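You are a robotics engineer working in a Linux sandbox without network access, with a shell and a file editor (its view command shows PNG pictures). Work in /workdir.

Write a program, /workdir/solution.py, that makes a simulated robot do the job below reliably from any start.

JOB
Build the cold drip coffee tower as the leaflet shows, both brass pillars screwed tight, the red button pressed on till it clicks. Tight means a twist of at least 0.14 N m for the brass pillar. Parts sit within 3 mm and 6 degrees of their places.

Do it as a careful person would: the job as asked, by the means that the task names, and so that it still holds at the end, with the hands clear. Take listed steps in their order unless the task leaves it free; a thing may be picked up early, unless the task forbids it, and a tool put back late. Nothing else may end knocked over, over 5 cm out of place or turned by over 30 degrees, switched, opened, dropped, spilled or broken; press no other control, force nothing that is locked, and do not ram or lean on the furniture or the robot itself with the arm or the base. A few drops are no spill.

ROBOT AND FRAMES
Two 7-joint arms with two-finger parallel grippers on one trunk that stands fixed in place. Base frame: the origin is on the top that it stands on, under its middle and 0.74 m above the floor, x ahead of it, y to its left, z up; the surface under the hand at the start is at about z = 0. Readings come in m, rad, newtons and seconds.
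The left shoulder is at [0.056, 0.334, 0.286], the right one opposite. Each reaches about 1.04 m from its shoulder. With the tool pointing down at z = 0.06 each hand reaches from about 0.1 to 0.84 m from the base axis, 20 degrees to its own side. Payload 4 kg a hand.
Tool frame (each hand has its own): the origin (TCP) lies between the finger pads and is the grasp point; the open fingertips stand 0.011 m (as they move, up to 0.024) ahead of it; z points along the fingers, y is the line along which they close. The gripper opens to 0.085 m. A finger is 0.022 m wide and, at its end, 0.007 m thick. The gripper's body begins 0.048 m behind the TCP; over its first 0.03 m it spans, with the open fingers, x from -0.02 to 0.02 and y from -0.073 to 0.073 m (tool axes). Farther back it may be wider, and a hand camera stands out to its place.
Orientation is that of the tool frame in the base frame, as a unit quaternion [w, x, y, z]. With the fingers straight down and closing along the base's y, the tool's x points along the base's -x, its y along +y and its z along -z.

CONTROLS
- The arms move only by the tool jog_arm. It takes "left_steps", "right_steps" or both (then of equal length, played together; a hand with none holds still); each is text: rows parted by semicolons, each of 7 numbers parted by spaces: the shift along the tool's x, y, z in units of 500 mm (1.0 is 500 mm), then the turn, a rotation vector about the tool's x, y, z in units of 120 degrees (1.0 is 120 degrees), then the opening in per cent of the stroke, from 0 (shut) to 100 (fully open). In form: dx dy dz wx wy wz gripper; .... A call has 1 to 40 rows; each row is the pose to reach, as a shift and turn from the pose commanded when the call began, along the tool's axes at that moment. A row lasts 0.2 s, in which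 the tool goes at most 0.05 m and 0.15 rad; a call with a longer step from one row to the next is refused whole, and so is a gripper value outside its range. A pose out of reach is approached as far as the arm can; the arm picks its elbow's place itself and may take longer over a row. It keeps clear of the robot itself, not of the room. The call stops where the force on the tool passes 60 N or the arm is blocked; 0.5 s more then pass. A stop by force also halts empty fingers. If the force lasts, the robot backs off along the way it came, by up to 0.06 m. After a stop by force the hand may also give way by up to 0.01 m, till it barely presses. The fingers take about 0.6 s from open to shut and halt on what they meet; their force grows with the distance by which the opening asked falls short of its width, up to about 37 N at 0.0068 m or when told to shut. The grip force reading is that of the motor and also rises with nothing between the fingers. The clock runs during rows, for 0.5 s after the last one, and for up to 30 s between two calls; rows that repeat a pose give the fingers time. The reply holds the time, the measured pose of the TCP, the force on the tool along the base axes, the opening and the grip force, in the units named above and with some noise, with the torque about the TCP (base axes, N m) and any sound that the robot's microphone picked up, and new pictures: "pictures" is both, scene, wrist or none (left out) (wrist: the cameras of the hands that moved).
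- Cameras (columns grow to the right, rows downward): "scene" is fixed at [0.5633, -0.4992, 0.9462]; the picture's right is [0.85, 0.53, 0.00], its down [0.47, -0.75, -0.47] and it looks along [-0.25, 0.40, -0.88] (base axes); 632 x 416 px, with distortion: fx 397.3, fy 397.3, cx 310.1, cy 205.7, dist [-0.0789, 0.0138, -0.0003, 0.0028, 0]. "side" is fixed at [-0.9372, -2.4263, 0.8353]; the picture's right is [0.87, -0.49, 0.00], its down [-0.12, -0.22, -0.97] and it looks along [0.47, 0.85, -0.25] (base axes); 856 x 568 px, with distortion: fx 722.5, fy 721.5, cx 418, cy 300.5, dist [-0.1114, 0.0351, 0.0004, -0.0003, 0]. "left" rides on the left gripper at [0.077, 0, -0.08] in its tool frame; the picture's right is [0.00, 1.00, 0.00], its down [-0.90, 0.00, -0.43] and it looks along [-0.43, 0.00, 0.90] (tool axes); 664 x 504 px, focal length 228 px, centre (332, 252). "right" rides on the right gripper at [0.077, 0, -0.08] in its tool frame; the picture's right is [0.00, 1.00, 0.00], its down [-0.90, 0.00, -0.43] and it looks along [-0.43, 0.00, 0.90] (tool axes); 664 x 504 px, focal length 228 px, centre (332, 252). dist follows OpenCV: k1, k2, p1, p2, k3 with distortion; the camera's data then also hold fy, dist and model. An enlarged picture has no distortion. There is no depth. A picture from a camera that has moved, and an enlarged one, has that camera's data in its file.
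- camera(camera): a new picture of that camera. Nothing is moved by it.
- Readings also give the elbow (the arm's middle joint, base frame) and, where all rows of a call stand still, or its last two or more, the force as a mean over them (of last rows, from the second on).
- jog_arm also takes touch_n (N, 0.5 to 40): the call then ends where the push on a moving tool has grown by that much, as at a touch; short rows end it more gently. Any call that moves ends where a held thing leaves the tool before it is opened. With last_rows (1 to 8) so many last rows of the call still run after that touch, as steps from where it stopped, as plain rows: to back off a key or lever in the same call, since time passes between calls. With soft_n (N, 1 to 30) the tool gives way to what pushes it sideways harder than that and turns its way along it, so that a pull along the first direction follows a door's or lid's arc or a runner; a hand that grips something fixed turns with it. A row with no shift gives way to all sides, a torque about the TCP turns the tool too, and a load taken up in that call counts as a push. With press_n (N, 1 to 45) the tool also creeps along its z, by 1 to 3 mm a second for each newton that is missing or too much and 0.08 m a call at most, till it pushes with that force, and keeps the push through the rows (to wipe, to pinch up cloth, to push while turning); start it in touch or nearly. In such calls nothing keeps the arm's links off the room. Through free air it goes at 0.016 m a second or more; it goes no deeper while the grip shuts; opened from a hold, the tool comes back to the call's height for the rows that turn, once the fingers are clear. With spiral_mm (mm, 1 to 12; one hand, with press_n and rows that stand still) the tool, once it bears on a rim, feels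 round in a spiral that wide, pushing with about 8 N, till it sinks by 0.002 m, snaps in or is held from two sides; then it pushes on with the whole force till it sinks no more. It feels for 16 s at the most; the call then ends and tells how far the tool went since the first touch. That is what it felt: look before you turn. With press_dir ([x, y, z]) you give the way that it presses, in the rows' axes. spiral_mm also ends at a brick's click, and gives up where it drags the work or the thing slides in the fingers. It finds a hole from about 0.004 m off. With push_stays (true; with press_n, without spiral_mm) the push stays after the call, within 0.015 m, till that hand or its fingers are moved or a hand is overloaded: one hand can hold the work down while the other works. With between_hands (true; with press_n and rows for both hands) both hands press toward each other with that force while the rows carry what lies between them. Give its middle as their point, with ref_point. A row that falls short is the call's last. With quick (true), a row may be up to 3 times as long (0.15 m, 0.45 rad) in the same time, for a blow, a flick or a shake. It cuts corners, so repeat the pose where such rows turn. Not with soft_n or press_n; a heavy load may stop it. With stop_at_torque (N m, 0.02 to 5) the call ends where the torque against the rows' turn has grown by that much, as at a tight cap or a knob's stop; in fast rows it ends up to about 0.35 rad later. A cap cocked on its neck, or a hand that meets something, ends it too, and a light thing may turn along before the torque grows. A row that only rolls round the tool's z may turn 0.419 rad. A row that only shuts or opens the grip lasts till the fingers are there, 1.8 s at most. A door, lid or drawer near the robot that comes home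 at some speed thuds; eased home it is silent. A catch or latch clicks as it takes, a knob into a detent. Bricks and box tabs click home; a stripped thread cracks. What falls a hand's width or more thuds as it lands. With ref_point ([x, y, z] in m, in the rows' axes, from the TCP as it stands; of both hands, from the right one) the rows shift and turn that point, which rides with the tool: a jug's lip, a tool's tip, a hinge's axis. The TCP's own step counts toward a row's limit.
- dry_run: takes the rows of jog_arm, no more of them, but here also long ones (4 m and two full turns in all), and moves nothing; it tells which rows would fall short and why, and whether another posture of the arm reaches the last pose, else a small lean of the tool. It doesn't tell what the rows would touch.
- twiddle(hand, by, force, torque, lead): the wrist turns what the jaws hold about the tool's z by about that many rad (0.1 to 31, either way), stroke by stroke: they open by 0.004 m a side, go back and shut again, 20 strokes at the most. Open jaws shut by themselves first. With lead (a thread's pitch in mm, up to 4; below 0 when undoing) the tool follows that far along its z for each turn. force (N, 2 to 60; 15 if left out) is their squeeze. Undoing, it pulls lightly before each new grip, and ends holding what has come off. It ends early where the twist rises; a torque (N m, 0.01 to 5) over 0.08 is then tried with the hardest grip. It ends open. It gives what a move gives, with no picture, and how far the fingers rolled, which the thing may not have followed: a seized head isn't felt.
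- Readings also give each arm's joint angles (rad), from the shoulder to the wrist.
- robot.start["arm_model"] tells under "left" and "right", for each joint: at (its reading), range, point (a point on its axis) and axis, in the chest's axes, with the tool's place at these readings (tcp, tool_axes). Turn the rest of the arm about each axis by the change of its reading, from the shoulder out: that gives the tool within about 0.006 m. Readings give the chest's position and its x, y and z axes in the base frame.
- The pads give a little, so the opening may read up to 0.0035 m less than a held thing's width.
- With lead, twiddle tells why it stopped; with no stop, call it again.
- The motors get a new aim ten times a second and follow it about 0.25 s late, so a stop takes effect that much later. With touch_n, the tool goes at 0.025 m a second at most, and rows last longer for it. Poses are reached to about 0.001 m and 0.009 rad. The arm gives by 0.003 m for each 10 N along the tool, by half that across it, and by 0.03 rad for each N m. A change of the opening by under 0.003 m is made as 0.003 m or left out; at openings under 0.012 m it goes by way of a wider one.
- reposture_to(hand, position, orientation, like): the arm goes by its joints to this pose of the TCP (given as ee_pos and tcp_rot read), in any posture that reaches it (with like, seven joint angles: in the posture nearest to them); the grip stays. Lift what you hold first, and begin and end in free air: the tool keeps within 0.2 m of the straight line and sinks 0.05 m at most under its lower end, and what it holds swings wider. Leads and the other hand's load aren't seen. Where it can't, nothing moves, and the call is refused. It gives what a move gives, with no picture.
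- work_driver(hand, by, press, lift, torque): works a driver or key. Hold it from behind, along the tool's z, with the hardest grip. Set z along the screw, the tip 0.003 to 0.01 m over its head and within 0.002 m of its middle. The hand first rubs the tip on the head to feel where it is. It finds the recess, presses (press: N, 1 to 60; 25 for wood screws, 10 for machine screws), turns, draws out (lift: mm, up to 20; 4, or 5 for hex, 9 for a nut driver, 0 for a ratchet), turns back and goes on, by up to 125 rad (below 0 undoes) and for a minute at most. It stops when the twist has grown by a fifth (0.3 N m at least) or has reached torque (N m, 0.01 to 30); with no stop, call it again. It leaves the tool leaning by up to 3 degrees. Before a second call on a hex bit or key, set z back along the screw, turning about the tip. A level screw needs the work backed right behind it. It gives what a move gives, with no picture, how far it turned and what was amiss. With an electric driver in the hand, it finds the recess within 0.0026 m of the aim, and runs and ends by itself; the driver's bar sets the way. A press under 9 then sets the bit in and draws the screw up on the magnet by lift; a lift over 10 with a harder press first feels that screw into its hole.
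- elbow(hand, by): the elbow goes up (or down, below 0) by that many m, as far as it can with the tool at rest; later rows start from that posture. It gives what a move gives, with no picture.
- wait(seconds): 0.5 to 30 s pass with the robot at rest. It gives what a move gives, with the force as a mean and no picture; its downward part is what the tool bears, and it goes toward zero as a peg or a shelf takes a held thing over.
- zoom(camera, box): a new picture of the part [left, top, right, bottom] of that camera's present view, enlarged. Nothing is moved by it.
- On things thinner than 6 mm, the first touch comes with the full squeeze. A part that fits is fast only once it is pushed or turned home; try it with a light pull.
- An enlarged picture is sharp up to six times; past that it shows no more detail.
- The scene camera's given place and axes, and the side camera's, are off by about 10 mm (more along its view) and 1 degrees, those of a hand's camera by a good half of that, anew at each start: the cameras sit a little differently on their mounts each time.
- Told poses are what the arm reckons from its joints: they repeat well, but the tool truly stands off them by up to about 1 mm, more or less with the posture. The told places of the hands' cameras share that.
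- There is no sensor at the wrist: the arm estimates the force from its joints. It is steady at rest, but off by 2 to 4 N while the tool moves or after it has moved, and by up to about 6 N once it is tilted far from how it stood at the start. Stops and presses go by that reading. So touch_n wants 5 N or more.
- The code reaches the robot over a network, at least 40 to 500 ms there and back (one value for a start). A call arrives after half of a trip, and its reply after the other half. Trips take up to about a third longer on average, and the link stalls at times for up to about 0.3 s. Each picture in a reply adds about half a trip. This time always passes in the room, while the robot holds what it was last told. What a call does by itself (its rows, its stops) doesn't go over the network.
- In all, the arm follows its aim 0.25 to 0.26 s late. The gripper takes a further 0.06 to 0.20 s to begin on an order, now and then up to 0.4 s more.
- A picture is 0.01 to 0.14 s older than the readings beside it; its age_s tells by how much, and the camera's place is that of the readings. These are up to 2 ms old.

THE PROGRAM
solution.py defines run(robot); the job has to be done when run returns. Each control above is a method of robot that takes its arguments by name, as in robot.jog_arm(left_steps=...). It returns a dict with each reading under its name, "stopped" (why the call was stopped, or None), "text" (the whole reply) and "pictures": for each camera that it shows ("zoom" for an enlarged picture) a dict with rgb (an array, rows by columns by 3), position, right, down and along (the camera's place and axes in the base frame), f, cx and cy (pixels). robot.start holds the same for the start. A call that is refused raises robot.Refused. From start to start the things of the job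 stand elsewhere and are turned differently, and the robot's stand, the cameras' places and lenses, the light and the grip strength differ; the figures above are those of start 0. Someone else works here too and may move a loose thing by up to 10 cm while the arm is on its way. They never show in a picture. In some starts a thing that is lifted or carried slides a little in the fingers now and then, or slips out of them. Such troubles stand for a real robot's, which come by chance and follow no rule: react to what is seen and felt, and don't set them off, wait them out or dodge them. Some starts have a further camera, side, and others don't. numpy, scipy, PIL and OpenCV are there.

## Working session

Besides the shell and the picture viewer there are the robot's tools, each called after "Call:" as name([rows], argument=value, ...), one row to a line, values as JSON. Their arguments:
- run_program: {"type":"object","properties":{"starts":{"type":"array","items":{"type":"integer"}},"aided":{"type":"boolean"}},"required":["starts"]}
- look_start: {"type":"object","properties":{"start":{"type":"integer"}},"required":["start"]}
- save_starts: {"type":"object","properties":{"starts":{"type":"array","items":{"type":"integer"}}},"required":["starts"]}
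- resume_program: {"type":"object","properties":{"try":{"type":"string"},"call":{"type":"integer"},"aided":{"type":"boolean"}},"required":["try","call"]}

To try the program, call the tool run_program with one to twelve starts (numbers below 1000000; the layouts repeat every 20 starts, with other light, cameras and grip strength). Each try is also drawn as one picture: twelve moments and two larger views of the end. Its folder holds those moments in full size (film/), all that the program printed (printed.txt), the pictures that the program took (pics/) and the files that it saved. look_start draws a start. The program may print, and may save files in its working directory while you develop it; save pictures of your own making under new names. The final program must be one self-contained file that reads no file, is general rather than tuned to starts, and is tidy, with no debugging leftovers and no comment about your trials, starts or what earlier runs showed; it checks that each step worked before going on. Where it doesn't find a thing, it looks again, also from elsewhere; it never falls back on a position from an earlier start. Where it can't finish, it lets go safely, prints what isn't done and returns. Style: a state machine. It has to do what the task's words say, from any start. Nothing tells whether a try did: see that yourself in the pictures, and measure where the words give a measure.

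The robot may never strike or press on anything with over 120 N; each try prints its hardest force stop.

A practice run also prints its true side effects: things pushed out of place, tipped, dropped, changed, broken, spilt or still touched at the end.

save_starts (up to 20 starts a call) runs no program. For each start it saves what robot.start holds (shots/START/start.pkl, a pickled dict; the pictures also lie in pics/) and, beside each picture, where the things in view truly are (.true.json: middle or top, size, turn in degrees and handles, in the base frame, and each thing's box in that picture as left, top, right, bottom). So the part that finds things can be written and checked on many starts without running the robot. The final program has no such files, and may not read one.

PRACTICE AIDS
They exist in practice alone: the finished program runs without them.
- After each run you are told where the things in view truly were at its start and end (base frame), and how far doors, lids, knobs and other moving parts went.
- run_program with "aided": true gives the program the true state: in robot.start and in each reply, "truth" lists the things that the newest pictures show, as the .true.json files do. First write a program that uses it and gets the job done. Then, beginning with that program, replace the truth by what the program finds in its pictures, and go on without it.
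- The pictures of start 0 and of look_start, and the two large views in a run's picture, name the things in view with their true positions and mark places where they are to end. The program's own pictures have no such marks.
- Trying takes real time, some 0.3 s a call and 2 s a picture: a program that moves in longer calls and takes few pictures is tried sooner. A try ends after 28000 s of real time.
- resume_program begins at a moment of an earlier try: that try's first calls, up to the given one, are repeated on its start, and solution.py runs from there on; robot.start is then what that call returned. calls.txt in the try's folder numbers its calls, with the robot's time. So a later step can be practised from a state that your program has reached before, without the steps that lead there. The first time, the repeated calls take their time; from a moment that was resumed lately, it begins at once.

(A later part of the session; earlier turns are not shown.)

```bash
cd /workdir; cat src/e_fit.py src/f_search.py src/c_sparts.py
```

```text
# ------------------------------------------------------------- fitting shapes

SIZE_ERROR = 0.4 * MM


class Thing:
    """A shape at a pose."""

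    def __init__(self, kind, pose):
        self.kind, self.shape, self.pose = kind, SHAPES[kind], pose

    @property
    def middle(self):
        return self.pose.apply(self.shape.middle)

    @property
    def bottom(self):
        return self.pose.apply(self.shape.points)[:, 2].min()

    @property
    def top(self):
        return self.pose.apply(self.shape.points)[:, 2].max()

    def at(self, pose):
        return Thing(self.kind, pose)

    def covers(self, points, eye):
        """Which of the points this thing hides from the eye."""
        rays, middle = eye - points, self.middle - points
        along = np.clip(np.sum(middle * rays, axis=1) / np.sum(rays * rays, axis=1), 0, 1)
        near = norm(middle - along[:, None] * rays) < self.shape.size
        if near.any():
            near[near] = self.shape.blocks(self.pose.local(points[near]), self.pose.local(eye))
        return near


def in_sight(view, points, others):
    """For each point: 1 in plain sight, less behind glass, 0 where it is hidden or out of the picture."""
    sight = 1.0 * (view.shows(view.project(points)) & ~view.hides(points))
    for other in others:
        sight[other.covers(points, view.camera.p)] *= 0.2 * other.shape.clear
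    return sight


def seen_edges(view, thing, others=(), focus=None):
    """The thing's edges that the view should show, in the thing's frame: points, tangents, weights.

    A focus is a point of the thing and a radius; edges beyond it are left out.
    """
    points, tangents, outward, weights = thing.shape.edges(thing.pose.local(view.camera.p))
    weights = weights * in_sight(view, thing.pose.apply(points + 0.3 * MM * outward), others)
    if focus:
        weights = weights * (norm(points - focus[0]) < focus[1])
    return points[weights > 0], tangents[weights > 0], weights[weights > 0]


def snap(thing, views, leeway, others, focus):
    """The shift (in units of the leeway) at which the thing's edges show best, and the step of that search."""
    spans = np.maximum(norm(leeway[:3, :3].T), 1e-9)
    step = max(spans.max() / 5, 0.4 * MM)
    grid = np.meshgrid(*[np.arange(-int(2.2 * span / step), int(2.2 * span / step) + 1) * step / span for span in spans])
    grid = np.stack(grid, axis=-1).reshape(-1, 3)
    score = -0.008 * np.sum(grid ** 2, axis=1)
    for view in views:
        points, tangents, weights = (some(rows, 150) for rows in seen_edges(view, thing, others, focus))
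        if len(points) > 3:
            points = thing.pose.apply(points)
            normals = image_normals(view, points, tangents @ thing.pose.R.T)[1]
            tensor = view.edge_tensor(max(1, 0.5 * step / view.pixel_size(points[0])))
            responses = [edge_response(tensor, view.project(points + shifts[:, None]), normals) @ weights
                         for shifts in np.array_split(grid @ leeway[:3, :3].T, 1 + len(grid) // 500)]
            score += np.concatenate(responses) / (weights.sum() + 10)
    return grid[np.argmax(score)], step


def fit(thing, views, leeway, others=(), focus=None):
    """The thing, moved so that its edges lie on those of the pictures.

    The leeway's columns are the moves (shift, then turn about its middle) that its pose is likely off by.
    The thing may also look a little larger or smaller than its shape says.
    """
    def placed(amounts):
        change = leeway @ amounts
        return thing.at(thing.pose.turned(change[3:], thing.middle).moved(change[:3]))

    shift, step = snap(thing, views, leeway, others, focus)
    moved = np.append(shift, np.zeros(3))
    pixels = [view.pixel_size(thing.middle) for view in views]
    finest = max(1.3 * min(pixels), 0.3 * MM)
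    widest = max(1.5 * step, thing.shape.size * norm(leeway[3:].T).max(), finest)
    for width in np.append(np.geomspace(widest, finest, 4), finest):
        A, b, now = np.eye(7), np.append(-moved, 0), placed(moved)
        pull = b.copy()
        for view, pixel in zip(views, pixels):
            points, tangents, weights = seen_edges(view, now, others, focus)
            if len(points) < 4:
                continue
            points, span = now.pose.apply(points), max(width / pixel, 1.3)
            uv, normals = image_normals(view, points, tangents @ now.pose.R.T)
            found, plain = find_edges(view, uv, normals, span)
            J, swelling = edge_jacobian(view, points, normals, now.middle), points - points.mean(axis=0)
            J = np.column_stack([J @ leeway, np.sum(J[:, :3] * swelling, axis=1) * SIZE_ERROR / norm(swelling).mean()])
            noise = np.hypot(0.5 * span, 0.3 * MM / pixel) * np.sqrt(1 + weights @ plain / 40)
            change = np.zeros(7)
            for _ in range(3):
                trust = weights * plain / (1 + ((found - J @ change) / (0.4 * span)) ** 2) / noise ** 2
                here = J.T @ (J * trust[:, None]), J.T @ (trust * found)
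                change = np.linalg.solve(np.eye(7) + here[0], here[1] + pull)
            A, b = A + here[0], b + here[1]
        moved = moved + np.linalg.solve(A, b)[:6]
    return placed(moved)


def leeway_of(shift, tilt=0.0, spin=0.0, axes=np.eye(3), lever=np.zeros(3)):
    """The leeway of a pose: shifts (m) along the axes, turns (rad) about the first two and the third.

    The lever leads from the point about which the thing turns to its middle.
    """
    leeway = np.kron(np.eye(2), axes) * np.concatenate([np.broadcast_to(shift, 3), np.broadcast_to(tilt, 2), [spin]])
    leeway[:3, 3:] = np.cross(leeway[3:, 3:].T, lever).T
    return leeway


# ------------------------------------------------------------ finding things

SUPPORTS = ("mat", "socket", "ring")
ROBOT_FEET = np.array([(0.06, 0.33), (0, 0), (0.06, -0.33)])


def nearest_views(views, thing, count):
    """The views that show the thing largest."""
    views = [view for view in views if view.camera.local(thing.middle)[2] > 0.03 and view.shows(
        view.project(thing.middle), -thing.shape.size / view.pixel_size(thing.middle))]
    return sorted(views, key=lambda view: norm(view.camera.p - thing.middle) / view.f
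                  * (1 + view.hides(thing.middle) + ~view.shows(view.project(thing.middle))))[:count]


def likeliest(found):
    """The best of some pairs of a thing and its evidence."""
    return max(found, key=lambda each: each[1], default=(None, 0))


def merit(edges, colour, seen):
    return edges * np.sqrt(np.clip(colour / 0.6, 0, 1)) * np.minimum(seen / 0.55, 1)


def evidence(thing, views, others=(), focus=None):
    """How surely (0 to 1) the views show the thing where it is thought to be, by its edges and colour."""
    edges, colours, seen = 0.0, [], [1e-6]
    for view in views:
        eye = thing.pose.local(view.camera.p)
        points, _, _, weights = thing.shape.edges(eye)
        whole = weights[norm(points - focus[0]) < focus[1]].sum() if focus else weights.sum()
        points, tangents, weights = seen_edges(view, thing, others, focus)
        if len(points) > 3:
            uv, normals = image_normals(view, thing.pose.apply(points), tangents @ thing.pose.R.T)
            tensor = view.edge_tensor(max(1, 0.3 * MM / view.pixel_size(thing.middle)))
            edges += edge_response(tensor, uv[None], normals)[0] @ weights / whole
            seen.append(weights.sum() / whole)
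        skin = thing.pose.apply(thing.shape.skin(eye))
        skin = skin[in_sight(view, skin, others) > 0.5]
        if len(skin):
            colours.extend(likeness(sample(view.tones, view.project(skin)[None])[0], COLOURS[thing.kind]))
    return merit(edges / sum(seen), np.mean(colours or [0.3]), max(seen))


class Search:
    """Looks in some views for a thing of one kind, among the things that are known already.

    A fallen thing may lie any way up. With a level it rests at that height, else on the table or a mat.
    """

    def __init__(self, kind, views, others, fallen=False, level=None):
        self.kind, self.shape, self.views, self.others = kind, SHAPES[kind], views, others
        self.fallen, self.level = fallen, level
        self.step = float(np.clip(0.1 * self.shape.radius + 0.0015, 0.002, 0.012))
        blocks = [block for other in others if other.kind not in SUPPORTS
                  for block in map(other.pose.apply, other.shape.clouds) if block[:, 2].max() > (level or 0) + 3 * MM]
        self.maps = {}
        for view in views:
            unexplained = np.float32((view.free == FAR) & (view.depth_before(blocks) == FAR))
            unexplained = cv2.erode(unexplained, np.ones((5, 5)))
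            unexplained[[0, -1]], unexplained[:, [0, -1]] = 0, 0
            self.maps[view] = np.uint8(255 * cv2.merge([unexplained, unexplained * likeness(view.tones, COLOURS[kind])]))

    def best(self, low, high):
        """The likeliest thing between two corners of the table, and its evidence."""
        return likeliest(each for each in map(self.near, self._guesses(low, high)) if self._vacant(each[0].middle))

    def _attitudes(self, tilted):
        """The ways in which the thing may be turned."""
        if not self.shape.round:
            spins = np.radians([-3, 0, 3] if self.kind in ("leaflet", "mat") else np.arange(0, 180, 7.5))
            return [turn(UP * spin) @ turn(-EY * np.pi / 3 * (self.kind == "leaflet")) for spin in spins]
        tilts = [(0.0, 1)] + [(np.radians(16), 8)] * bool(tilted and self.shape.radius > 0.02)
        if self.fallen:
            tilts += [(tilt, 1 + int(np.sin(tilt) * 450 * self.shape.size + 8 * (tilt < 3)))
                      for tilt in self.shape.fallen_tilts()]
        return [turn(heading(angle) * tilt) for tilt, count in tilts for angle in 2 * np.pi * np.arange(count) / count]

    def _guesses(self, low, high):
        """The few places where a coarse scan makes the thing likeliest."""
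        grid = ground_grid(low, high, self.step)
        colour = np.zeros(grid.shape[:2] + (2,), np.float32)
        for view in self.views:
            for height in (0.2, 0.6):
                uv = view.project(grid + UP * ((self.level or 0.006) + height * self.shape.height))
                colour += sample(self.maps[view], uv) / np.float32(255)
        colour = cv2.blur(colour[:, :, 1] / (colour[:, :, 0] + 0.5), (3, 3))
        likely = (cv2.dilate(np.uint8(colour > 0.15), np.ones((7, 7))) > 0) & self._vacant(grid)
        scored = []
        for i, j in np.ndindex(*-(-np.array(likely.shape) // 16)):
            tile = np.s_[16 * i:16 * i + 16, 16 * j:16 * j + 16]
            if likely[tile].any():
                scored += [self._scan(axes, grid[tile][likely[tile]], self.step, 3) for axes in self._attitudes(False)]
        guesses = []
        for thing, _ in sorted(scored, key=lambda each: -each[1]):
            if len(guesses) < 4 and all(norm(thing.middle - other.middle) > 4 * self.step for other in guesses):
                guesses.append(thing)
        return guesses

    def near(self, guess):
        """The guess after a finer scan and a fit, and its evidence."""
        near = ground_grid((-3 * self.step,) * 2, (3 * self.step,) * 2, self.step / 2).reshape(-1, 3)
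        attitudes = self._attitudes(True) if self.shape.round else [
            turn(UP * spin) @ guess.pose.R for spin in np.radians([-4, -2, 0, 2, 4])]
        scored = [self._scan(axes, near + guess.middle * [1, 1, 0], self.step / 2, 4) for axes in attitudes]
        found = []
        for thing, score in sorted(scored, key=lambda each: -each[1] - 0.05 * (each[0].pose.tilt < 0.01))[:2]:
            views, leaning = nearest_views(self.views, thing, 4), self.shape.round and thing.pose.tilt > 0.01
            free = leaning or self.fallen
            leeway = leeway_of([self.step / 2, self.step / 2, 0.004 if free else 0.001], 0.1 * free,
                               0.03 * (not self.shape.round))
            thing = fit(thing, views, leeway, self.others)
            found.append((thing, evidence(thing, views, self.others) - 0.03 * leaning))
        return likeliest(found)

    def _scan(self, axes, places, step, view_count):
        """The best of the places (of its middle, seen from above) for the thing turned that way, and its merit."""
        thing = Thing(self.kind, Pose(-axes @ self.shape.middle, axes))
        level = self.level or support_height(self.others, places, self.kind)[:, None]
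        shifts = places + UP * (level - thing.bottom)
        centre = shifts.mean(axis=0)
        edges, seen, colour = 0.0, [np.full(len(shifts), 1e-6)], np.zeros((len(shifts), 2))
        for view in nearest_views(self.views, thing.at(thing.pose.moved(centre)), view_count):
            eye = thing.pose.local(view.camera.p - centre)
            points, tangents, _, weights = (some(rows, 90) for rows in self.shape.edges(eye))
            points, skin = thing.pose.apply(points), thing.pose.apply(some(self.shape.skin(eye), 20))
            normals = image_normals(view, points + centre, tangents @ axes.T)[1]
            uv = view.project(np.concatenate([points, skin]) + shifts[:, None])
            shown = sample(self.maps[view], uv) / np.float32(255)
            weights = shown[:, :len(points), 0] * weights / weights.sum()
            tensor = view.edge_tensor(max(1, 0.5 * step / view.pixel_size(centre)))
            edges += np.sum(edge_response(tensor, uv[:, :len(points)], normals) * weights, axis=1)
            seen.append(weights.sum(axis=1))
            colour += shown[:, len(points):].sum(axis=1)
        merits = merit(edges / sum(seen), colour[:, 1] / (colour[:, 0] + 1), np.max(seen, axis=0))
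        return thing.at(thing.pose.moved(shifts[np.argmax(merits)])), merits.max()

    def _vacant(self, places):
        """Whether the thing's middle can be at each of the places, for all the other things."""
        vacant = np.all(norm(places[..., None, :2] - ROBOT_FEET) > 0.055, axis=-1) | (self.kind in ("leaflet", "mat"))
        for other in self.others:
            if self.level and (other.top < self.level + MM or other.kind == "base"):
                continue
            if other.kind == self.kind or other.kind not in SUPPORTS and other.pose.tilt < 0.5:
                vacant &= other.shape.outside(other.pose.local(places)) > min(0.3 * self.shape.radius, 0.02)
        return vacant


def support_height(things, places, kind):
    """The height at which a thing of that kind rests at each of the places."""
    height = np.zeros(len(places))
    for mat in things:
        if mat.kind == "mat" != kind:
            on_it = np.all(np.abs(mat.pose.local(places))[:, :2] < mat.shape.bodies[0].half[:2], axis=1)
            height[on_it] = mat.shape.height + 0.008 * (kind in ("coaster", "deck"))
    return height


def table_bounds(views):
    """The corners of the wooden top."""
    grid = ground_grid((-0.06, -0.8), (0.9, 0.9), 0.01)
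    wooden, seen = np.zeros((2,) + grid.shape[:2])
    for view in views:
        uv = view.project(grid)
        shown = view.shows(uv) & ~view.hides(grid)
        wooden, seen = wooden + shown * likeness(sample(view.tones, uv), WOOD), seen + shown
    wooden = cv2.morphologyEx(np.uint8(wooden > 0.35 * seen + 0.01), cv2.MORPH_OPEN, np.ones((3, 3))) > 0
    x, y = grid[wooden.sum(axis=1) > 10, 0, 0], grid[0, wooden.sum(axis=0) > 10, 1]
    return np.array([x.min(), y.min()]), np.array([x.max(), y.max()])


SPAN = 58
SHAPES = {
    "leaflet": Shape(Slab(297, 420, 1)),
    "mat": Shape(Slab(230, 290, 8)),
    "socket": Shape(Lathe(0, 0, 11.5, 0, 11.5, 24, 3, 24, 3, 1, 0, 1)),
    "stand": Shape(Lathe(0, 0, 11.5, 0, 11.5, 24, 2.65, 24, 2.65, 83.3, 1.45, 85, 0, 85)),
    "ring": Shape(Lathe(0, 0, 14.1, 0, 14.1, 12, 5.4, 12, 5.4, 1, 0, 1)),
    "base": Shape(Slab(156.8, 88, 18), Lathe(35, 18, 33.5, 18, 33.5, 20.3, 30.4, 20.3, 30.4, 18, 29, 18),
                  *[Lathe(10, 18, 8.9, 18, 8.9, 99.5, 8.3, 100, 4, 100, 4, 119.2, 3, 121, 0, 121, at=x)
                    for x in (-SPAN, SPAN)]),
    "coaster": Shape(Lathe(0, 0, 28.2, 0, 29, 0.8, 29, 9, 26, 9, 25.5, 6.2, 0, 6.2)),
    "carafe": Shape(Lathe(0, 0, 23.6, 0, 24.6, 1, 24.6, 4.5, 28, 10, 28, 36.4, 21.5, 49, 21.5, 56, 19, 56, 19, 50,
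                          25.5, 37, 25.5, 9, 22.7, 4, 0, 4), clear=True),
    "collar": Shape(Lathe(12, 0, 16.5, 0, 17.9, 1.4, 17.9, 6, 23, 6, 23, 14, 6.9, 14, 6.9, 0, 12, 0)),
    "deck": Shape(Slab(152, 60, 8, [(0, 21.2), (-SPAN, 4.5), (SPAN, 4.5)])),
    "pillar": Shape(Lathe(0, 18, 4.35, 18, 4.35, 0, 9, 0, 9, 65.8, 8, 66.8, 4, 66.8, 4, 86, 3.1, 87, 0, 87)),
    "chamber": Shape(Lathe(0, 0, 18.8, 0, 20.5, 2, 20.5, 14, 26, 14, 26, 18, 21, 18, 21, 52, 18.5, 52, 18.5, 4,
                           0, 4), clear=True),
    "filter": Shape(Lathe(0, 0, 16, 0, 17, 1, 17, 4, 2.45, 4, 2.45, 32, 5, 32, 6, 33, 6, 43, 4.8, 44, 0, 44)),
    "spreader": Shape(Lathe(0, 5, 13.5, 5, 13.5, 0, 16.3, 0, 17.8, 1.5, 17.8, 6, 23, 6, 23, 13, 22, 14, 0, 14)),
    "finial": Shape(Lathe(0, 14, 4.35, 14, 4.35, 0, 8.5, 0, 9, 0.5, 9, 13.6, 8, 19, 3, 23, 0, 23)),
    "seat": Shape(Lathe(0, 0, 3, 0, 5, 2, 5, 12, 19.5, 12, 20.7, 13.3, 20.7, 22.2, 27, 22.2, 27, 26.2, 10, 26.2,
                        10, 39, 8.8, 40, 4.2, 40, 3.2, 38.5, 3.2, 20, 0, 20)),
    "rod": Shape(Lathe(0, 0, 1.45, 0, 2.65, 1.4, 2.65, 83.3, 1.45, 85, 0, 85)),
    "tank": Shape(Lathe(20, 0, 27, 0, 29, 2, 29, 46, 26.9, 46, 26.9, 4, 10.8, 4, 10.8, 0, 20, 0), clear=True),
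    "lid": Shape(Lathe(12, 6, 22, 6, 22, 0, 24.8, 0, 25.9, 1.4, 25.9, 7, 29, 7, 29, 10.4, 9.8, 10.4, 9.8, 20.4,
                       4.4, 20.4, 3.4, 19.4, 3.4, 7, 4.4, 6, 12, 6)),
    "button": Shape(Lathe(0, 10, 2.9, 10, 2.9, 0, 8, 0, 8, 8.7, 7, 10, 8, 11.2, 8, 14, 6, 16, 0, 16)),
}

# Each kind's colour (lightness, red against green, green against blue) in the shade and in the sheen,
# and how far it may stray from the line between them.
GREY = (0.065, 0.02)
BLACK = (4.15, *GREY), (4.5, *GREY), (0.22, 0.05, 0.04)
WALNUT = (4.4, 0.232, 0.125), (4.95, 0.185, 0.06), (0.18, 0.045, 0.025)
WOOD = (4.7, 0.215, 0.16), (5.0, 0.215, 0.155), (0.3, 0.04, 0.035)
COLOURS = {
    "leaflet": ((5.3, 0.08, 0.04), (5.5, 0.08, 0.04), (0.2, 0.04, 0.04)),
    "mat": ((4.9, *GREY), (5.1, *GREY), (0.25, 0.04, 0.03)),
    "socket": ((4.65, *GREY), (5.0, *GREY), (0.25, 0.04, 0.03)),
    "stand": ((4.65, *GREY), (5.0, *GREY), (0.25, 0.04, 0.03)),
    "ring": ((4.75, *GREY), (5.1, *GREY), (0.25, 0.04, 0.03)),
    "base": ((4.35, *GREY), (4.7, *GREY), (0.2, 0.04, 0.035)),
    "coaster": ((4.9, 0.275, 0.22), (5.2, 0.265, 0.21), (0.25, 0.04, 0.03)),
    "carafe": ((4.85, 0.07, 0.06), (5.15, 0.07, 0.06), (0.25, 0.07, 0.05)),
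    "collar": ((4.65, 0.68, 0.175), (5.0, 0.68, 0.175), (0.3, 0.14, 0.07)),
    "deck": WALNUT,
    "pillar": ((4.45, 0.2, 0.28), (4.85, 0.25, 0.42), (0.4, 0.07, 0.09)),
    "chamber": ((4.45, 0.37, 0.25), (4.75, 0.37, 0.25), (0.25, 0.1, 0.08)),
    "filter": ((4.9, *GREY), (5.4, *GREY), (0.35, 0.05, 0.04)),
    "spreader": ((5.45, 0.078, 0.035), (5.6, 0.078, 0.035), (0.2, 0.05, 0.04)),
    "finial": BLACK,
    "seat": BLACK,
    "rod": ((4.6, 0.085, 0.045), (5.2, 0.07, 0.03), (0.3, 0.06, 0.05)),
    "tank": ((4.5, -0.1, -0.045), (4.85, -0.1, -0.045), (0.3, 0.1, 0.06)),
    "lid": WALNUT,
    "button": ((4.4, 0.64, 0.04), (4.75, 0.6, 0.04), (0.35, 0.2, 0.07)),
}
```

```bash
cd /workdir; cat src/a_geometry.py src/b_chain.py src/c_shapes.py
```

```text
import copy
import enum
import functools
import itertools
from typing import NamedTuple

import cv2
import numpy as np
from scipy.spatial import ConvexHull, cKDTree
from scipy.spatial.transform import Rotation

MM = 1e-3
EX, EY, UP = np.eye(3)
POINTING_DOWN = np.diag([-1.0, 1.0, -1.0])


# ------------------------------------------------------------------ geometry

def unit(v):
    v = np.asarray(v, float)
    return v / np.maximum(norm(v), 1e-12)[..., None]


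def norm(v):
    return np.sqrt(np.einsum("...i,...i", v, v))


def turn(vector):
    """The rotation matrix (or matrices) of a rotation vector."""
    return Rotation.from_rotvec(vector).as_matrix()


def turn_vector(matrix):
    return Rotation.from_matrix(matrix).as_rotvec()


def wrap(angle, period=2 * np.pi):
    return (angle + period / 2) % period - period / 2


def angle_between(a, b):
    return float(np.arccos(np.clip(unit(a) @ unit(b), -1, 1)))


def shortest_turn(a, b):
    """The least rotation that takes direction a to direction b."""
    across = np.cross(a, b)
    if norm(across) < 1e-9:
        across = np.cross(a, EX if abs(unit(a)[0]) < 0.9 else EY)
    return turn(unit(across) * angle_between(a, b))


def heading(angle):
    return np.array([np.cos(angle), np.sin(angle), 0.0])


def ground_grid(low, high, step):
    """Points at z = 0 between two corners, as rows by columns by 3."""
    x, y = (np.arange(a, b + step / 2, step) for a, b in zip(low, high))
    return np.stack(np.meshgrid(x, y, [0.0], indexing="ij"), axis=-1)[:, :, 0]


class Pose:
    """A rigid frame: origin p and axes R (as columns)."""

    def __init__(self, p=(0, 0, 0), R=None):
        self.p = np.array(p, float)
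        self.R = np.eye(3) if R is None else np.array(R, float)

    def __mul__(self, other):
        return Pose(self.p + self.R @ other.p, self.R @ other.R)

    def inverse(self):
        return Pose(-self.R.T @ self.p, self.R.T)

    def apply(self, points):
        return np.asarray(points, float) @ self.R.T + self.p

    def local(self, points):
        return (np.asarray(points, float) - self.p) @ self.R

    def moved(self, shift):
        return Pose(self.p + shift, self.R)

    def lifted(self, height):
        return self.moved(UP * height)

    def turned(self, vector, about=None):
        about = self.p if about is None else about
        rotation = turn(vector)
        return Pose(about + rotation @ (self.p - about), rotation @ self.R)

    @property
    def axis(self):
        return self.R[:, 2]

    @property
    def yaw(self):
        return float(np.arctan2(self.R[1, 0], self.R[0, 0]))

    @property
    def tilt(self):
        return angle_between(self.axis, UP)


def upright(p, yaw=0.0):
    return Pose(p, turn(UP * yaw))


def tool_axes(yaw, lean=0.0):
    """Fingers down, the camera looking toward yaw; lean tips the fingers that way too."""
    return turn(UP * yaw) @ turn(-EY * lean) @ POINTING_DOWN


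# ---------------------------------------------------------------- kinematics

class Chain:
    """Forward and inverse kinematics of one arm, from the model that the robot gives."""

    def __init__(self, model, chest):
        self.points = chest.apply(model["point"])
        self.axes = unit(np.array(model["axis"]) @ chest.R.T)
        self.tool = chest * Pose(model["tcp"], Rotation.from_matrix(np.array(model["tool_axes"]).T).as_matrix())
        self.limits = np.array(model["range"])
        points, axes, p, R = self.forward(-np.array([model["at"]]))
        self.points, self.axes, self.tool = points[0], axes[0], Pose(p[0], R[0])
        self.signs = np.sign(self.axes.sum(axis=1))
        self.shoulder = np.append(self.points[0, :2], self.points[1, 2])
        self.upper, self.fore = np.diff(self.points[[1, 3, 5], 2])
        self.hand = self.tool.p[2] - self.points[5, 2]

    def forward(self, q):
        """For postures q (n by 7): the joints' points and axes, the tool's place and axes."""
        n = len(q)
        turns = turn((q[:, :, None] * self.axes).reshape(-1, 3)).reshape(n, 7, 3, 3)
        R, t = np.tile(np.eye(3), (n, 1, 1)), np.zeros((n, 3))
        points, axes = np.empty((n, 7, 3)), np.empty((n, 7, 3))
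        for j in range(7):
            points[:, j] = R @ self.points[j] + t
            axes[:, j] = R @ self.axes[j]
            R = R @ turns[:, j]
            t = points[:, j] - R @ self.points[j]
        return points, axes, R @ self.tool.p + t, R @ self.tool.R

    def step(self, q, p, R):
        """One least-motion step of postures q toward a pose, as the arm itself makes it."""
        points, axes, at, now = self.forward(q)
        twist = R @ now.transpose(0, 2, 1)
        error = np.hstack([p - at, (twist[:, [2, 0, 1], [1, 2, 0]] - twist[:, [1, 2, 0], [2, 0, 1]]) / 2])
        J = np.concatenate([np.cross(axes, at[:, None] - points), axes], axis=2)
        gain = np.linalg.solve(J.transpose(0, 2, 1) @ J + 1e-5 * np.eye(6), error[:, :, None])
        return q + (J @ gain)[:, :, 0], norm(error)

    def follow(self, q, poses):
        """The postures that the arm takes along the poses, or None where it loses them."""
        q, postures = np.array([q], float), []
        for pose in poses:
            for _ in range(3):
                q, error = self.step(q, pose.p, pose.R)
                if error[0] < 0.004:
                    break
            else:
                return None
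            postures.append(q[0])
        return np.array(postures)

    def rising(self, q):
        """The postures through which the elbow goes up as far as it can while the tool rests."""
        _, _, p, R = self.forward(q[None])
        postures = [q]
        for _ in range(60):
            points, axes = (rows[0] for rows in self.forward(q[None])[:2])
            idle = np.linalg.svd(np.hstack([np.cross(axes, p - points), axes]))[0][:, -1]
            rise = idle[:3] @ np.cross(axes[:3], points[3] - points[:3])[:, 2]
            q = self.step((q + 0.08 * np.sign(rise) * idle)[None], p, R)[0][0]
            if abs(rise) < 0.015 or self.margin(q) < min(0.2, self.margin(postures[-1])):
                break
            postures.append(q)
        return np.array(postures)

    def postures(self, pose):
        """Postures that reach the pose, for a range of elbow places."""
        reach = pose.p - self.hand * pose.axis - self.shoulder
        span = norm(reach)
        if not abs(self.upper - self.fore) + 0.05 < span < self.upper + self.fore - 0.03:
            return np.zeros((0, 7))
        along = reach / span
        side = unit(np.cross(UP + 1e-3 * EX, along))
        swivel = np.radians(np.arange(-100, 101, 12.5))[:, None]
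        out = np.cos(swivel) * np.cross(along, side) + np.sin(swivel) * side
        ahead = (self.upper ** 2 - self.fore ** 2 + span ** 2) / (2 * span)
        elbow = ahead * along + np.sqrt(self.upper ** 2 - ahead ** 2) * out
        upper, fore = unit(elbow), unit(reach - elbow)
        hinge = unit(np.cross(upper, fore))
        first = self._euler(np.stack([np.cross(hinge, upper), hinge, upper], axis=2))
        last = self._euler(np.stack([np.cross(hinge, fore), hinge, fore], axis=1) @ pose.R @ self.tool.R.T)
        bend = np.arccos(np.sum(upper * fore, axis=1))[:, None]
        q = np.hstack([first, bend, last])
        flipped = q * [1, -1, 1, 1, 1, 1, 1] + [np.pi, 0, np.pi, 0, 0, 0, 0]
        q = wrap(np.vstack([q, flipped]) * self.signs)
        for _ in range(3):
            q, error = self.step(q, pose.p, pose.R)
        return q[(error < 0.003) & (self.margin(q) > 0.06)]

    def margin(self, q):
        return np.minimum(q - self.limits[:, 0], self.limits[:, 1] - q).min(axis=-1)

    @staticmethod
    def _euler(R):
        """The angles of a z, y, z joint triple."""
        return np.stack([np.arctan2(R[:, 1, 2], R[:, 0, 2]), np.arccos(np.clip(R[:, 2, 2], -1, 1)),
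                         np.arctan2(R[:, 2, 1], -R[:, 2, 0])], axis=1)


# -------------------------------------------------------------------- shapes

FULL_OPENING = 0.0853


def finger_reach(opening):
    """How far the finger tips stand ahead of the TCP."""
    return 0.0105 + np.sqrt(0.0575 ** 2 - (0.037 - (FULL_OPENING - opening) / 2) ** 2) - 0.044


def gripper_blocks(opening):
    """Convex blocks (as corners in the tool frame) that cover the gripper as its camera sees it."""
    y, z = opening / 2 / MM, finger_reach(opening) / MM
    slabs = [(11.6, [(y - 0.3, z), (y + 7.2, z), (y + 7.2, z - 38), (y - 0.3, z - 38)]),
             (8.5, [(y + 6, z - 5), (y + 14.5, z - 7), (y + 14.5, z - 40), (y + 6, z - 40)]),
             (14.5, [(y + 0.5, z - 36), (y + 15, z - 33), (y + 34, z - 48), (y + 0.5, z - 48)]),
             (20.5, [(y + 0.5, z - 47), (y + 36, z - 47), (y + 36, z - 62), (40, -90), (5, -90)])]
    blocks = [[(x, side * b, c) for x in (-half, half) for b, c in corners]
              for half, corners in slabs for side in (1, -1)]
    blocks.append([(x, b, c) for x, c in ((-12, -47), (12, -47), (38, -72), (-38, -72)) for b in (-32, 32)])
    return [np.array(block) * MM for block in blocks]


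def hand_boxes(opening):
    """Boxes (middles and half sizes in the tool frame) that hold all of the hand.

    The first four are a finger. The last two hold its round body and the wrist.
    """
    y, z = opening / 2 / MM, finger_reach(opening) / MM
    finger = [(-11.5, 11.5, y, y + 7.2, z - 38, z), (-8.5, 8.5, y, y + 14.5, z - 40, z - 5),
              (-15, 15, y, y + 34, z - 48, z - 31), (-21, 21, y, y + 36, z - 62, z - 47)]
    mirrored = [(a, b, -d, -c, e, f) for a, b, c, d, e, f in finger]
    body = [(-21, 21, -65 - y / 4, 65 + y / 4, -100, -48), (36, 99, -15, 15, -127, -84), (35, 82, -45, 45, -175, -140),
            (-42, 42, -42, 42, -150, -68), (-47, 47, -47, 47, -350, -140)]
    bounds = np.reshape(finger + mirrored + body, (-1, 3, 2)) * MM
    return bounds.mean(axis=2), np.diff(bounds, axis=2)[:, :, 0] / 2


def box_corners(middles, halves):
    return middles[:, None] + halves[:, None] * (2 * np.array(list(np.ndindex(2, 2, 2))) - 1)


def hand_corners(pose, opening):
    return pose.apply(box_corners(*hand_boxes(opening)).reshape(-1, 3))


def finger_tips(pose, opening):
    """The height of the lowest corner of the finger tips."""
    return hand_corners(pose, opening).reshape(-1, 8, 3)[[0, 4], :, 2].min()


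def swept(flat, angles):
    """Points or directions given as (radial, axial), swung round the z axis by the angles."""
    flat, angles = np.broadcast_arrays(np.asarray(flat, float), np.asarray(angles, float)[..., None])
    angles = angles[..., 0]
    return np.stack([flat[..., 0] * np.cos(angles), flat[..., 0] * np.sin(angles), flat[..., 1]], axis=-1)


def spread(length, spacing, least=1):
    """Evenly spaced shares (0 to 1) of a length."""
    count = max(least, int(round(length / spacing)))
    return (np.arange(count) + 0.5) / count


def some(rows, count):
    """At most so many of the rows, taken evenly."""
    return rows[np.linspace(0, len(rows) - 1, min(count, len(rows))).astype(int)]


class Lathe:
    """A turned surface: its outline is a run of radius, height (mm) with the material on its left."""

    def __init__(self, *outline, at=0):
        self.outline = np.reshape(outline, (-1, 2)) * MM
        self.at = EX * at * MM
        self.starts, self.runs = self.outline[:-1], np.diff(self.outline, axis=0)
        self.normals = unit(self.runs[:, ::-1] * [1, -1])

    def creases(self):
        """Along the sharp edges: point, tangent and the normals of the two faces that meet there."""
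        for corner, before, after in zip(self.starts[1:], self.normals, self.normals[1:]):
            if before @ after < 0.95:
                angles = 2 * np.pi * spread(corner[0] + 0.012, 0.001)
                yield np.stack([swept(corner, angles) + self.at, swept((1, 0), angles + np.pi / 2),
                                swept(before, angles), swept(after, angles)], axis=1)

    def limbs(self, eye):
        """The same along the lines where the round faces turn away from the eye."""
        x, y, z = eye - self.at
        for start, run, normal in zip(self.starts, self.runs, self.normals):
            if normal[0] < 0.3 or norm(run) < 0.003:
                continue
            cosine = (start[0] - normal[1] * (z - start[1]) / normal[0]) / max(np.hypot(x, y), 1e-6)
            if abs(cosine) < 0.97:
                angles = np.arctan2(y, x) + np.arccos(cosine) * np.array([[1], [-1]])
                points = swept(start + spread(min(norm(run), 0.048), 0.003)[:, None] * run, angles) + self.at
                rows = np.broadcast_arrays(points, swept(unit(run), angles), *[swept(normal, angles)] * 2)
                yield np.stack(rows, axis=2).reshape(-1, 4, 3)

    def faces(self):
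        """Points all over the surface, with their normals."""
        for start, run, normal in zip(self.starts, self.runs, self.normals):
            for share in spread(norm(run), 0.005, least=int(norm(run) > 0.002)):
                place = start + share * run
                angles = 2 * np.pi * spread(2 * np.pi * place[0], 0.005, least=6)
                yield np.stack([swept(place, angles) + self.at, swept(normal, angles)], axis=1)

    def blocks(self, points, eye):
        """Whether the surface lies between each of the points and the eye."""
        p, d = (points - self.at).T[:, :, None], (eye - points).T[:, :, None]
        (r, z), (dr, dz) = self.starts.T, self.runs.T
        u, v = r * dz + (p[2] - z) * dr, d[2] * dr
        a = (d[0] ** 2 + d[1] ** 2) * dz ** 2 - v ** 2 + 1e-30
        b = (p[0] * d[0] + p[1] * d[1]) * dz ** 2 - u * v
        gap = (u * d[0] - v * p[0]) ** 2 + (u * d[1] - v * p[1]) ** 2 - (dz * (p[0] * d[1] - p[1] * d[0])) ** 2
        hit = np.zeros(gap.shape, bool)
        for sign in (1, -1):
            t = (sign * dz * np.sqrt(np.abs(gap)) - b) / a
            x, y, height = p + np.clip(t, 0, 1) * d
            beside = np.hypot(np.hypot(x, y) - r - dr / 2, height - z - dz / 2)
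            hit |= (gap >= 0) & (t > 0) & (t < 1) & (beside <= np.hypot(dr, dz) / 2)
        return hit.any(axis=1)


class Slab:
    """A board, given in mm, with round holes (place along it, radius)."""

    def __init__(self, length, width, thickness, holes=()):
        self.half = np.array([length, width, thickness]) * MM / 2
        self.middle = UP * self.half[2]
        self.holes = np.reshape(holes, (-1, 2)) * MM
        self.spacing = self.half.max() / 13

    def creases(self):
        for along, a, b in ((EX, EY, UP), (EY, UP, EX), (UP, EX, EY)):
            shares = 2 * spread(2 * along @ self.half, self.spacing) - 1
            for first, second in ((a, b), (b, -a), (-a, -b), (-b, a)):
                points = self.middle + (first + second + shares[:, None] * along) * self.half
                yield np.stack(np.broadcast_arrays(points, along, first, second), axis=1)
        top = 2 * self.half[2] / MM
        for at, r in self.holes / MM:
            yield from Lathe(r + 1, top, r, top, r, 0, r + 1, 0, at=at).creases()

    def limbs(self, eye):
        return ()

    def faces(self):
        for normal, a, b in ((EX, EY, UP), (EY, UP, EX), (UP, EX, EY)):
            s, t = (2 * spread(2 * axis @ self.half, 1.2 * self.spacing) - 1 for axis in (a, b))
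            grid = (s[:, None, None] * a + t[:, None] * b).reshape(-1, 3)
            for side in (normal, -normal):
                points = self.middle + (grid + side) * self.half
                yield np.stack(np.broadcast_arrays(points[~self._in_hole(points).any(axis=1)], side), axis=1)

    def blocks(self, points, eye):
        d = eye - points + 1e-12
        ends = (self.middle + self.half * [[[1]], [[-1]]] - points) / d
        enter, leave = np.maximum(ends.min(axis=0).max(axis=1), 0), np.minimum(ends.max(axis=0).min(axis=1), 1)
        through = self._in_hole(points + enter[:, None] * d) & self._in_hole(points + leave[:, None] * d)
        return (enter < leave) & ~through.any(axis=1)

    def _in_hole(self, points):
        return np.hypot(points[:, :1] - self.holes[:, 0], points[:, 1:2]) < self.holes[:, 1]


class Shape:
    """The form of a thing in its own frame: z up from the middle of its underside."""

    def __init__(self, *bodies, clear=False):
        self.bodies, self.clear = bodies, clear
        self.creases = np.concatenate([rows for body in bodies for rows in body.creases()])
        self.faces = np.concatenate([rows for body in bodies for rows in body.faces()])
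        self.clouds = [np.concatenate([rows[:, 0] for rows in (*body.creases(), *body.faces())]) for body in bodies]
        self.points = np.concatenate(self.clouds)
        self.height = self.points[:, 2].max()
        self.radius = norm(self.points[:, :2]).max()
        self.middle = UP * self.height / 2
        self.size = norm(self.points - self.middle).max()
        self.round = isinstance(bodies[0], Lathe)

    def blocks(self, points, eye):
        return np.any([body.blocks(points, eye) for body in self.bodies], axis=0)

    def outside(self, points):
        """How far the points lie beside the shape's outline, seen along its axis."""
        if self.round:
            return norm(points[..., :2]) - self.radius
        return np.max(np.abs(points[..., :2]) - self.bodies[0].half[:2], axis=-1)

    def edges(self, eye):
        """The edges that the eye sees: points, tangents, outward directions and how surely each shows."""
        rows = np.concatenate([self.creases] + [rows for body in self.bodies for rows in body.limbs(eye)])
        points, tangents, first, second = rows.transpose(1, 0, 2)
        outward = unit(first + second)
        facing = np.sum(rows[:, 2:] * unit(eye - points)[:, None], axis=2)
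        bend = np.sum(first * second, axis=1)
        weights = np.where(facing.min(axis=1) < 1e-3, 1.0, np.where(bend < 0.3, 0.5, 0.25))
        hidden = self.blocks(points + 0.15 * MM * outward, eye)
        weights = np.where(hidden, 0.25 * (self.clear & (bend < 0.3)), weights)
        return [a[weights > 0] for a in (points, tangents, outward, weights)]

    def skin(self, eye):
        """Points on the faces that the eye sees."""
        points, normals = self.faces.transpose(1, 0, 2)
        points = some((points + 0.15 * MM * normals)[np.sum(normals * unit(eye - points), axis=1) > 0.3], 60)
        return points[~self.blocks(points, eye)]

    def fallen_tilts(self):
        """The tilts from upright in which the shape can lie on a flat top."""
        if not self.round:
            return []
        outline = self.bodies[0].outline
        corners = np.vstack([outline, outline * [-1, 1]]) - [0, self.faces[:, 0, 2].mean()]
        corners = corners[ConvexHull(corners).vertices]
        tilts = []
        for a, b in zip(corners, np.roll(corners, -1, axis=0)):
            along = unit(b - a)
            if along[1] > -1e-6 and along[0] < 0.999 and norm(b - a) > 0.007 and a @ along < 0.002 > -b @ along:
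                tilts.append(abs(np.arctan2(along[1], along[0])))
        return tilts
```

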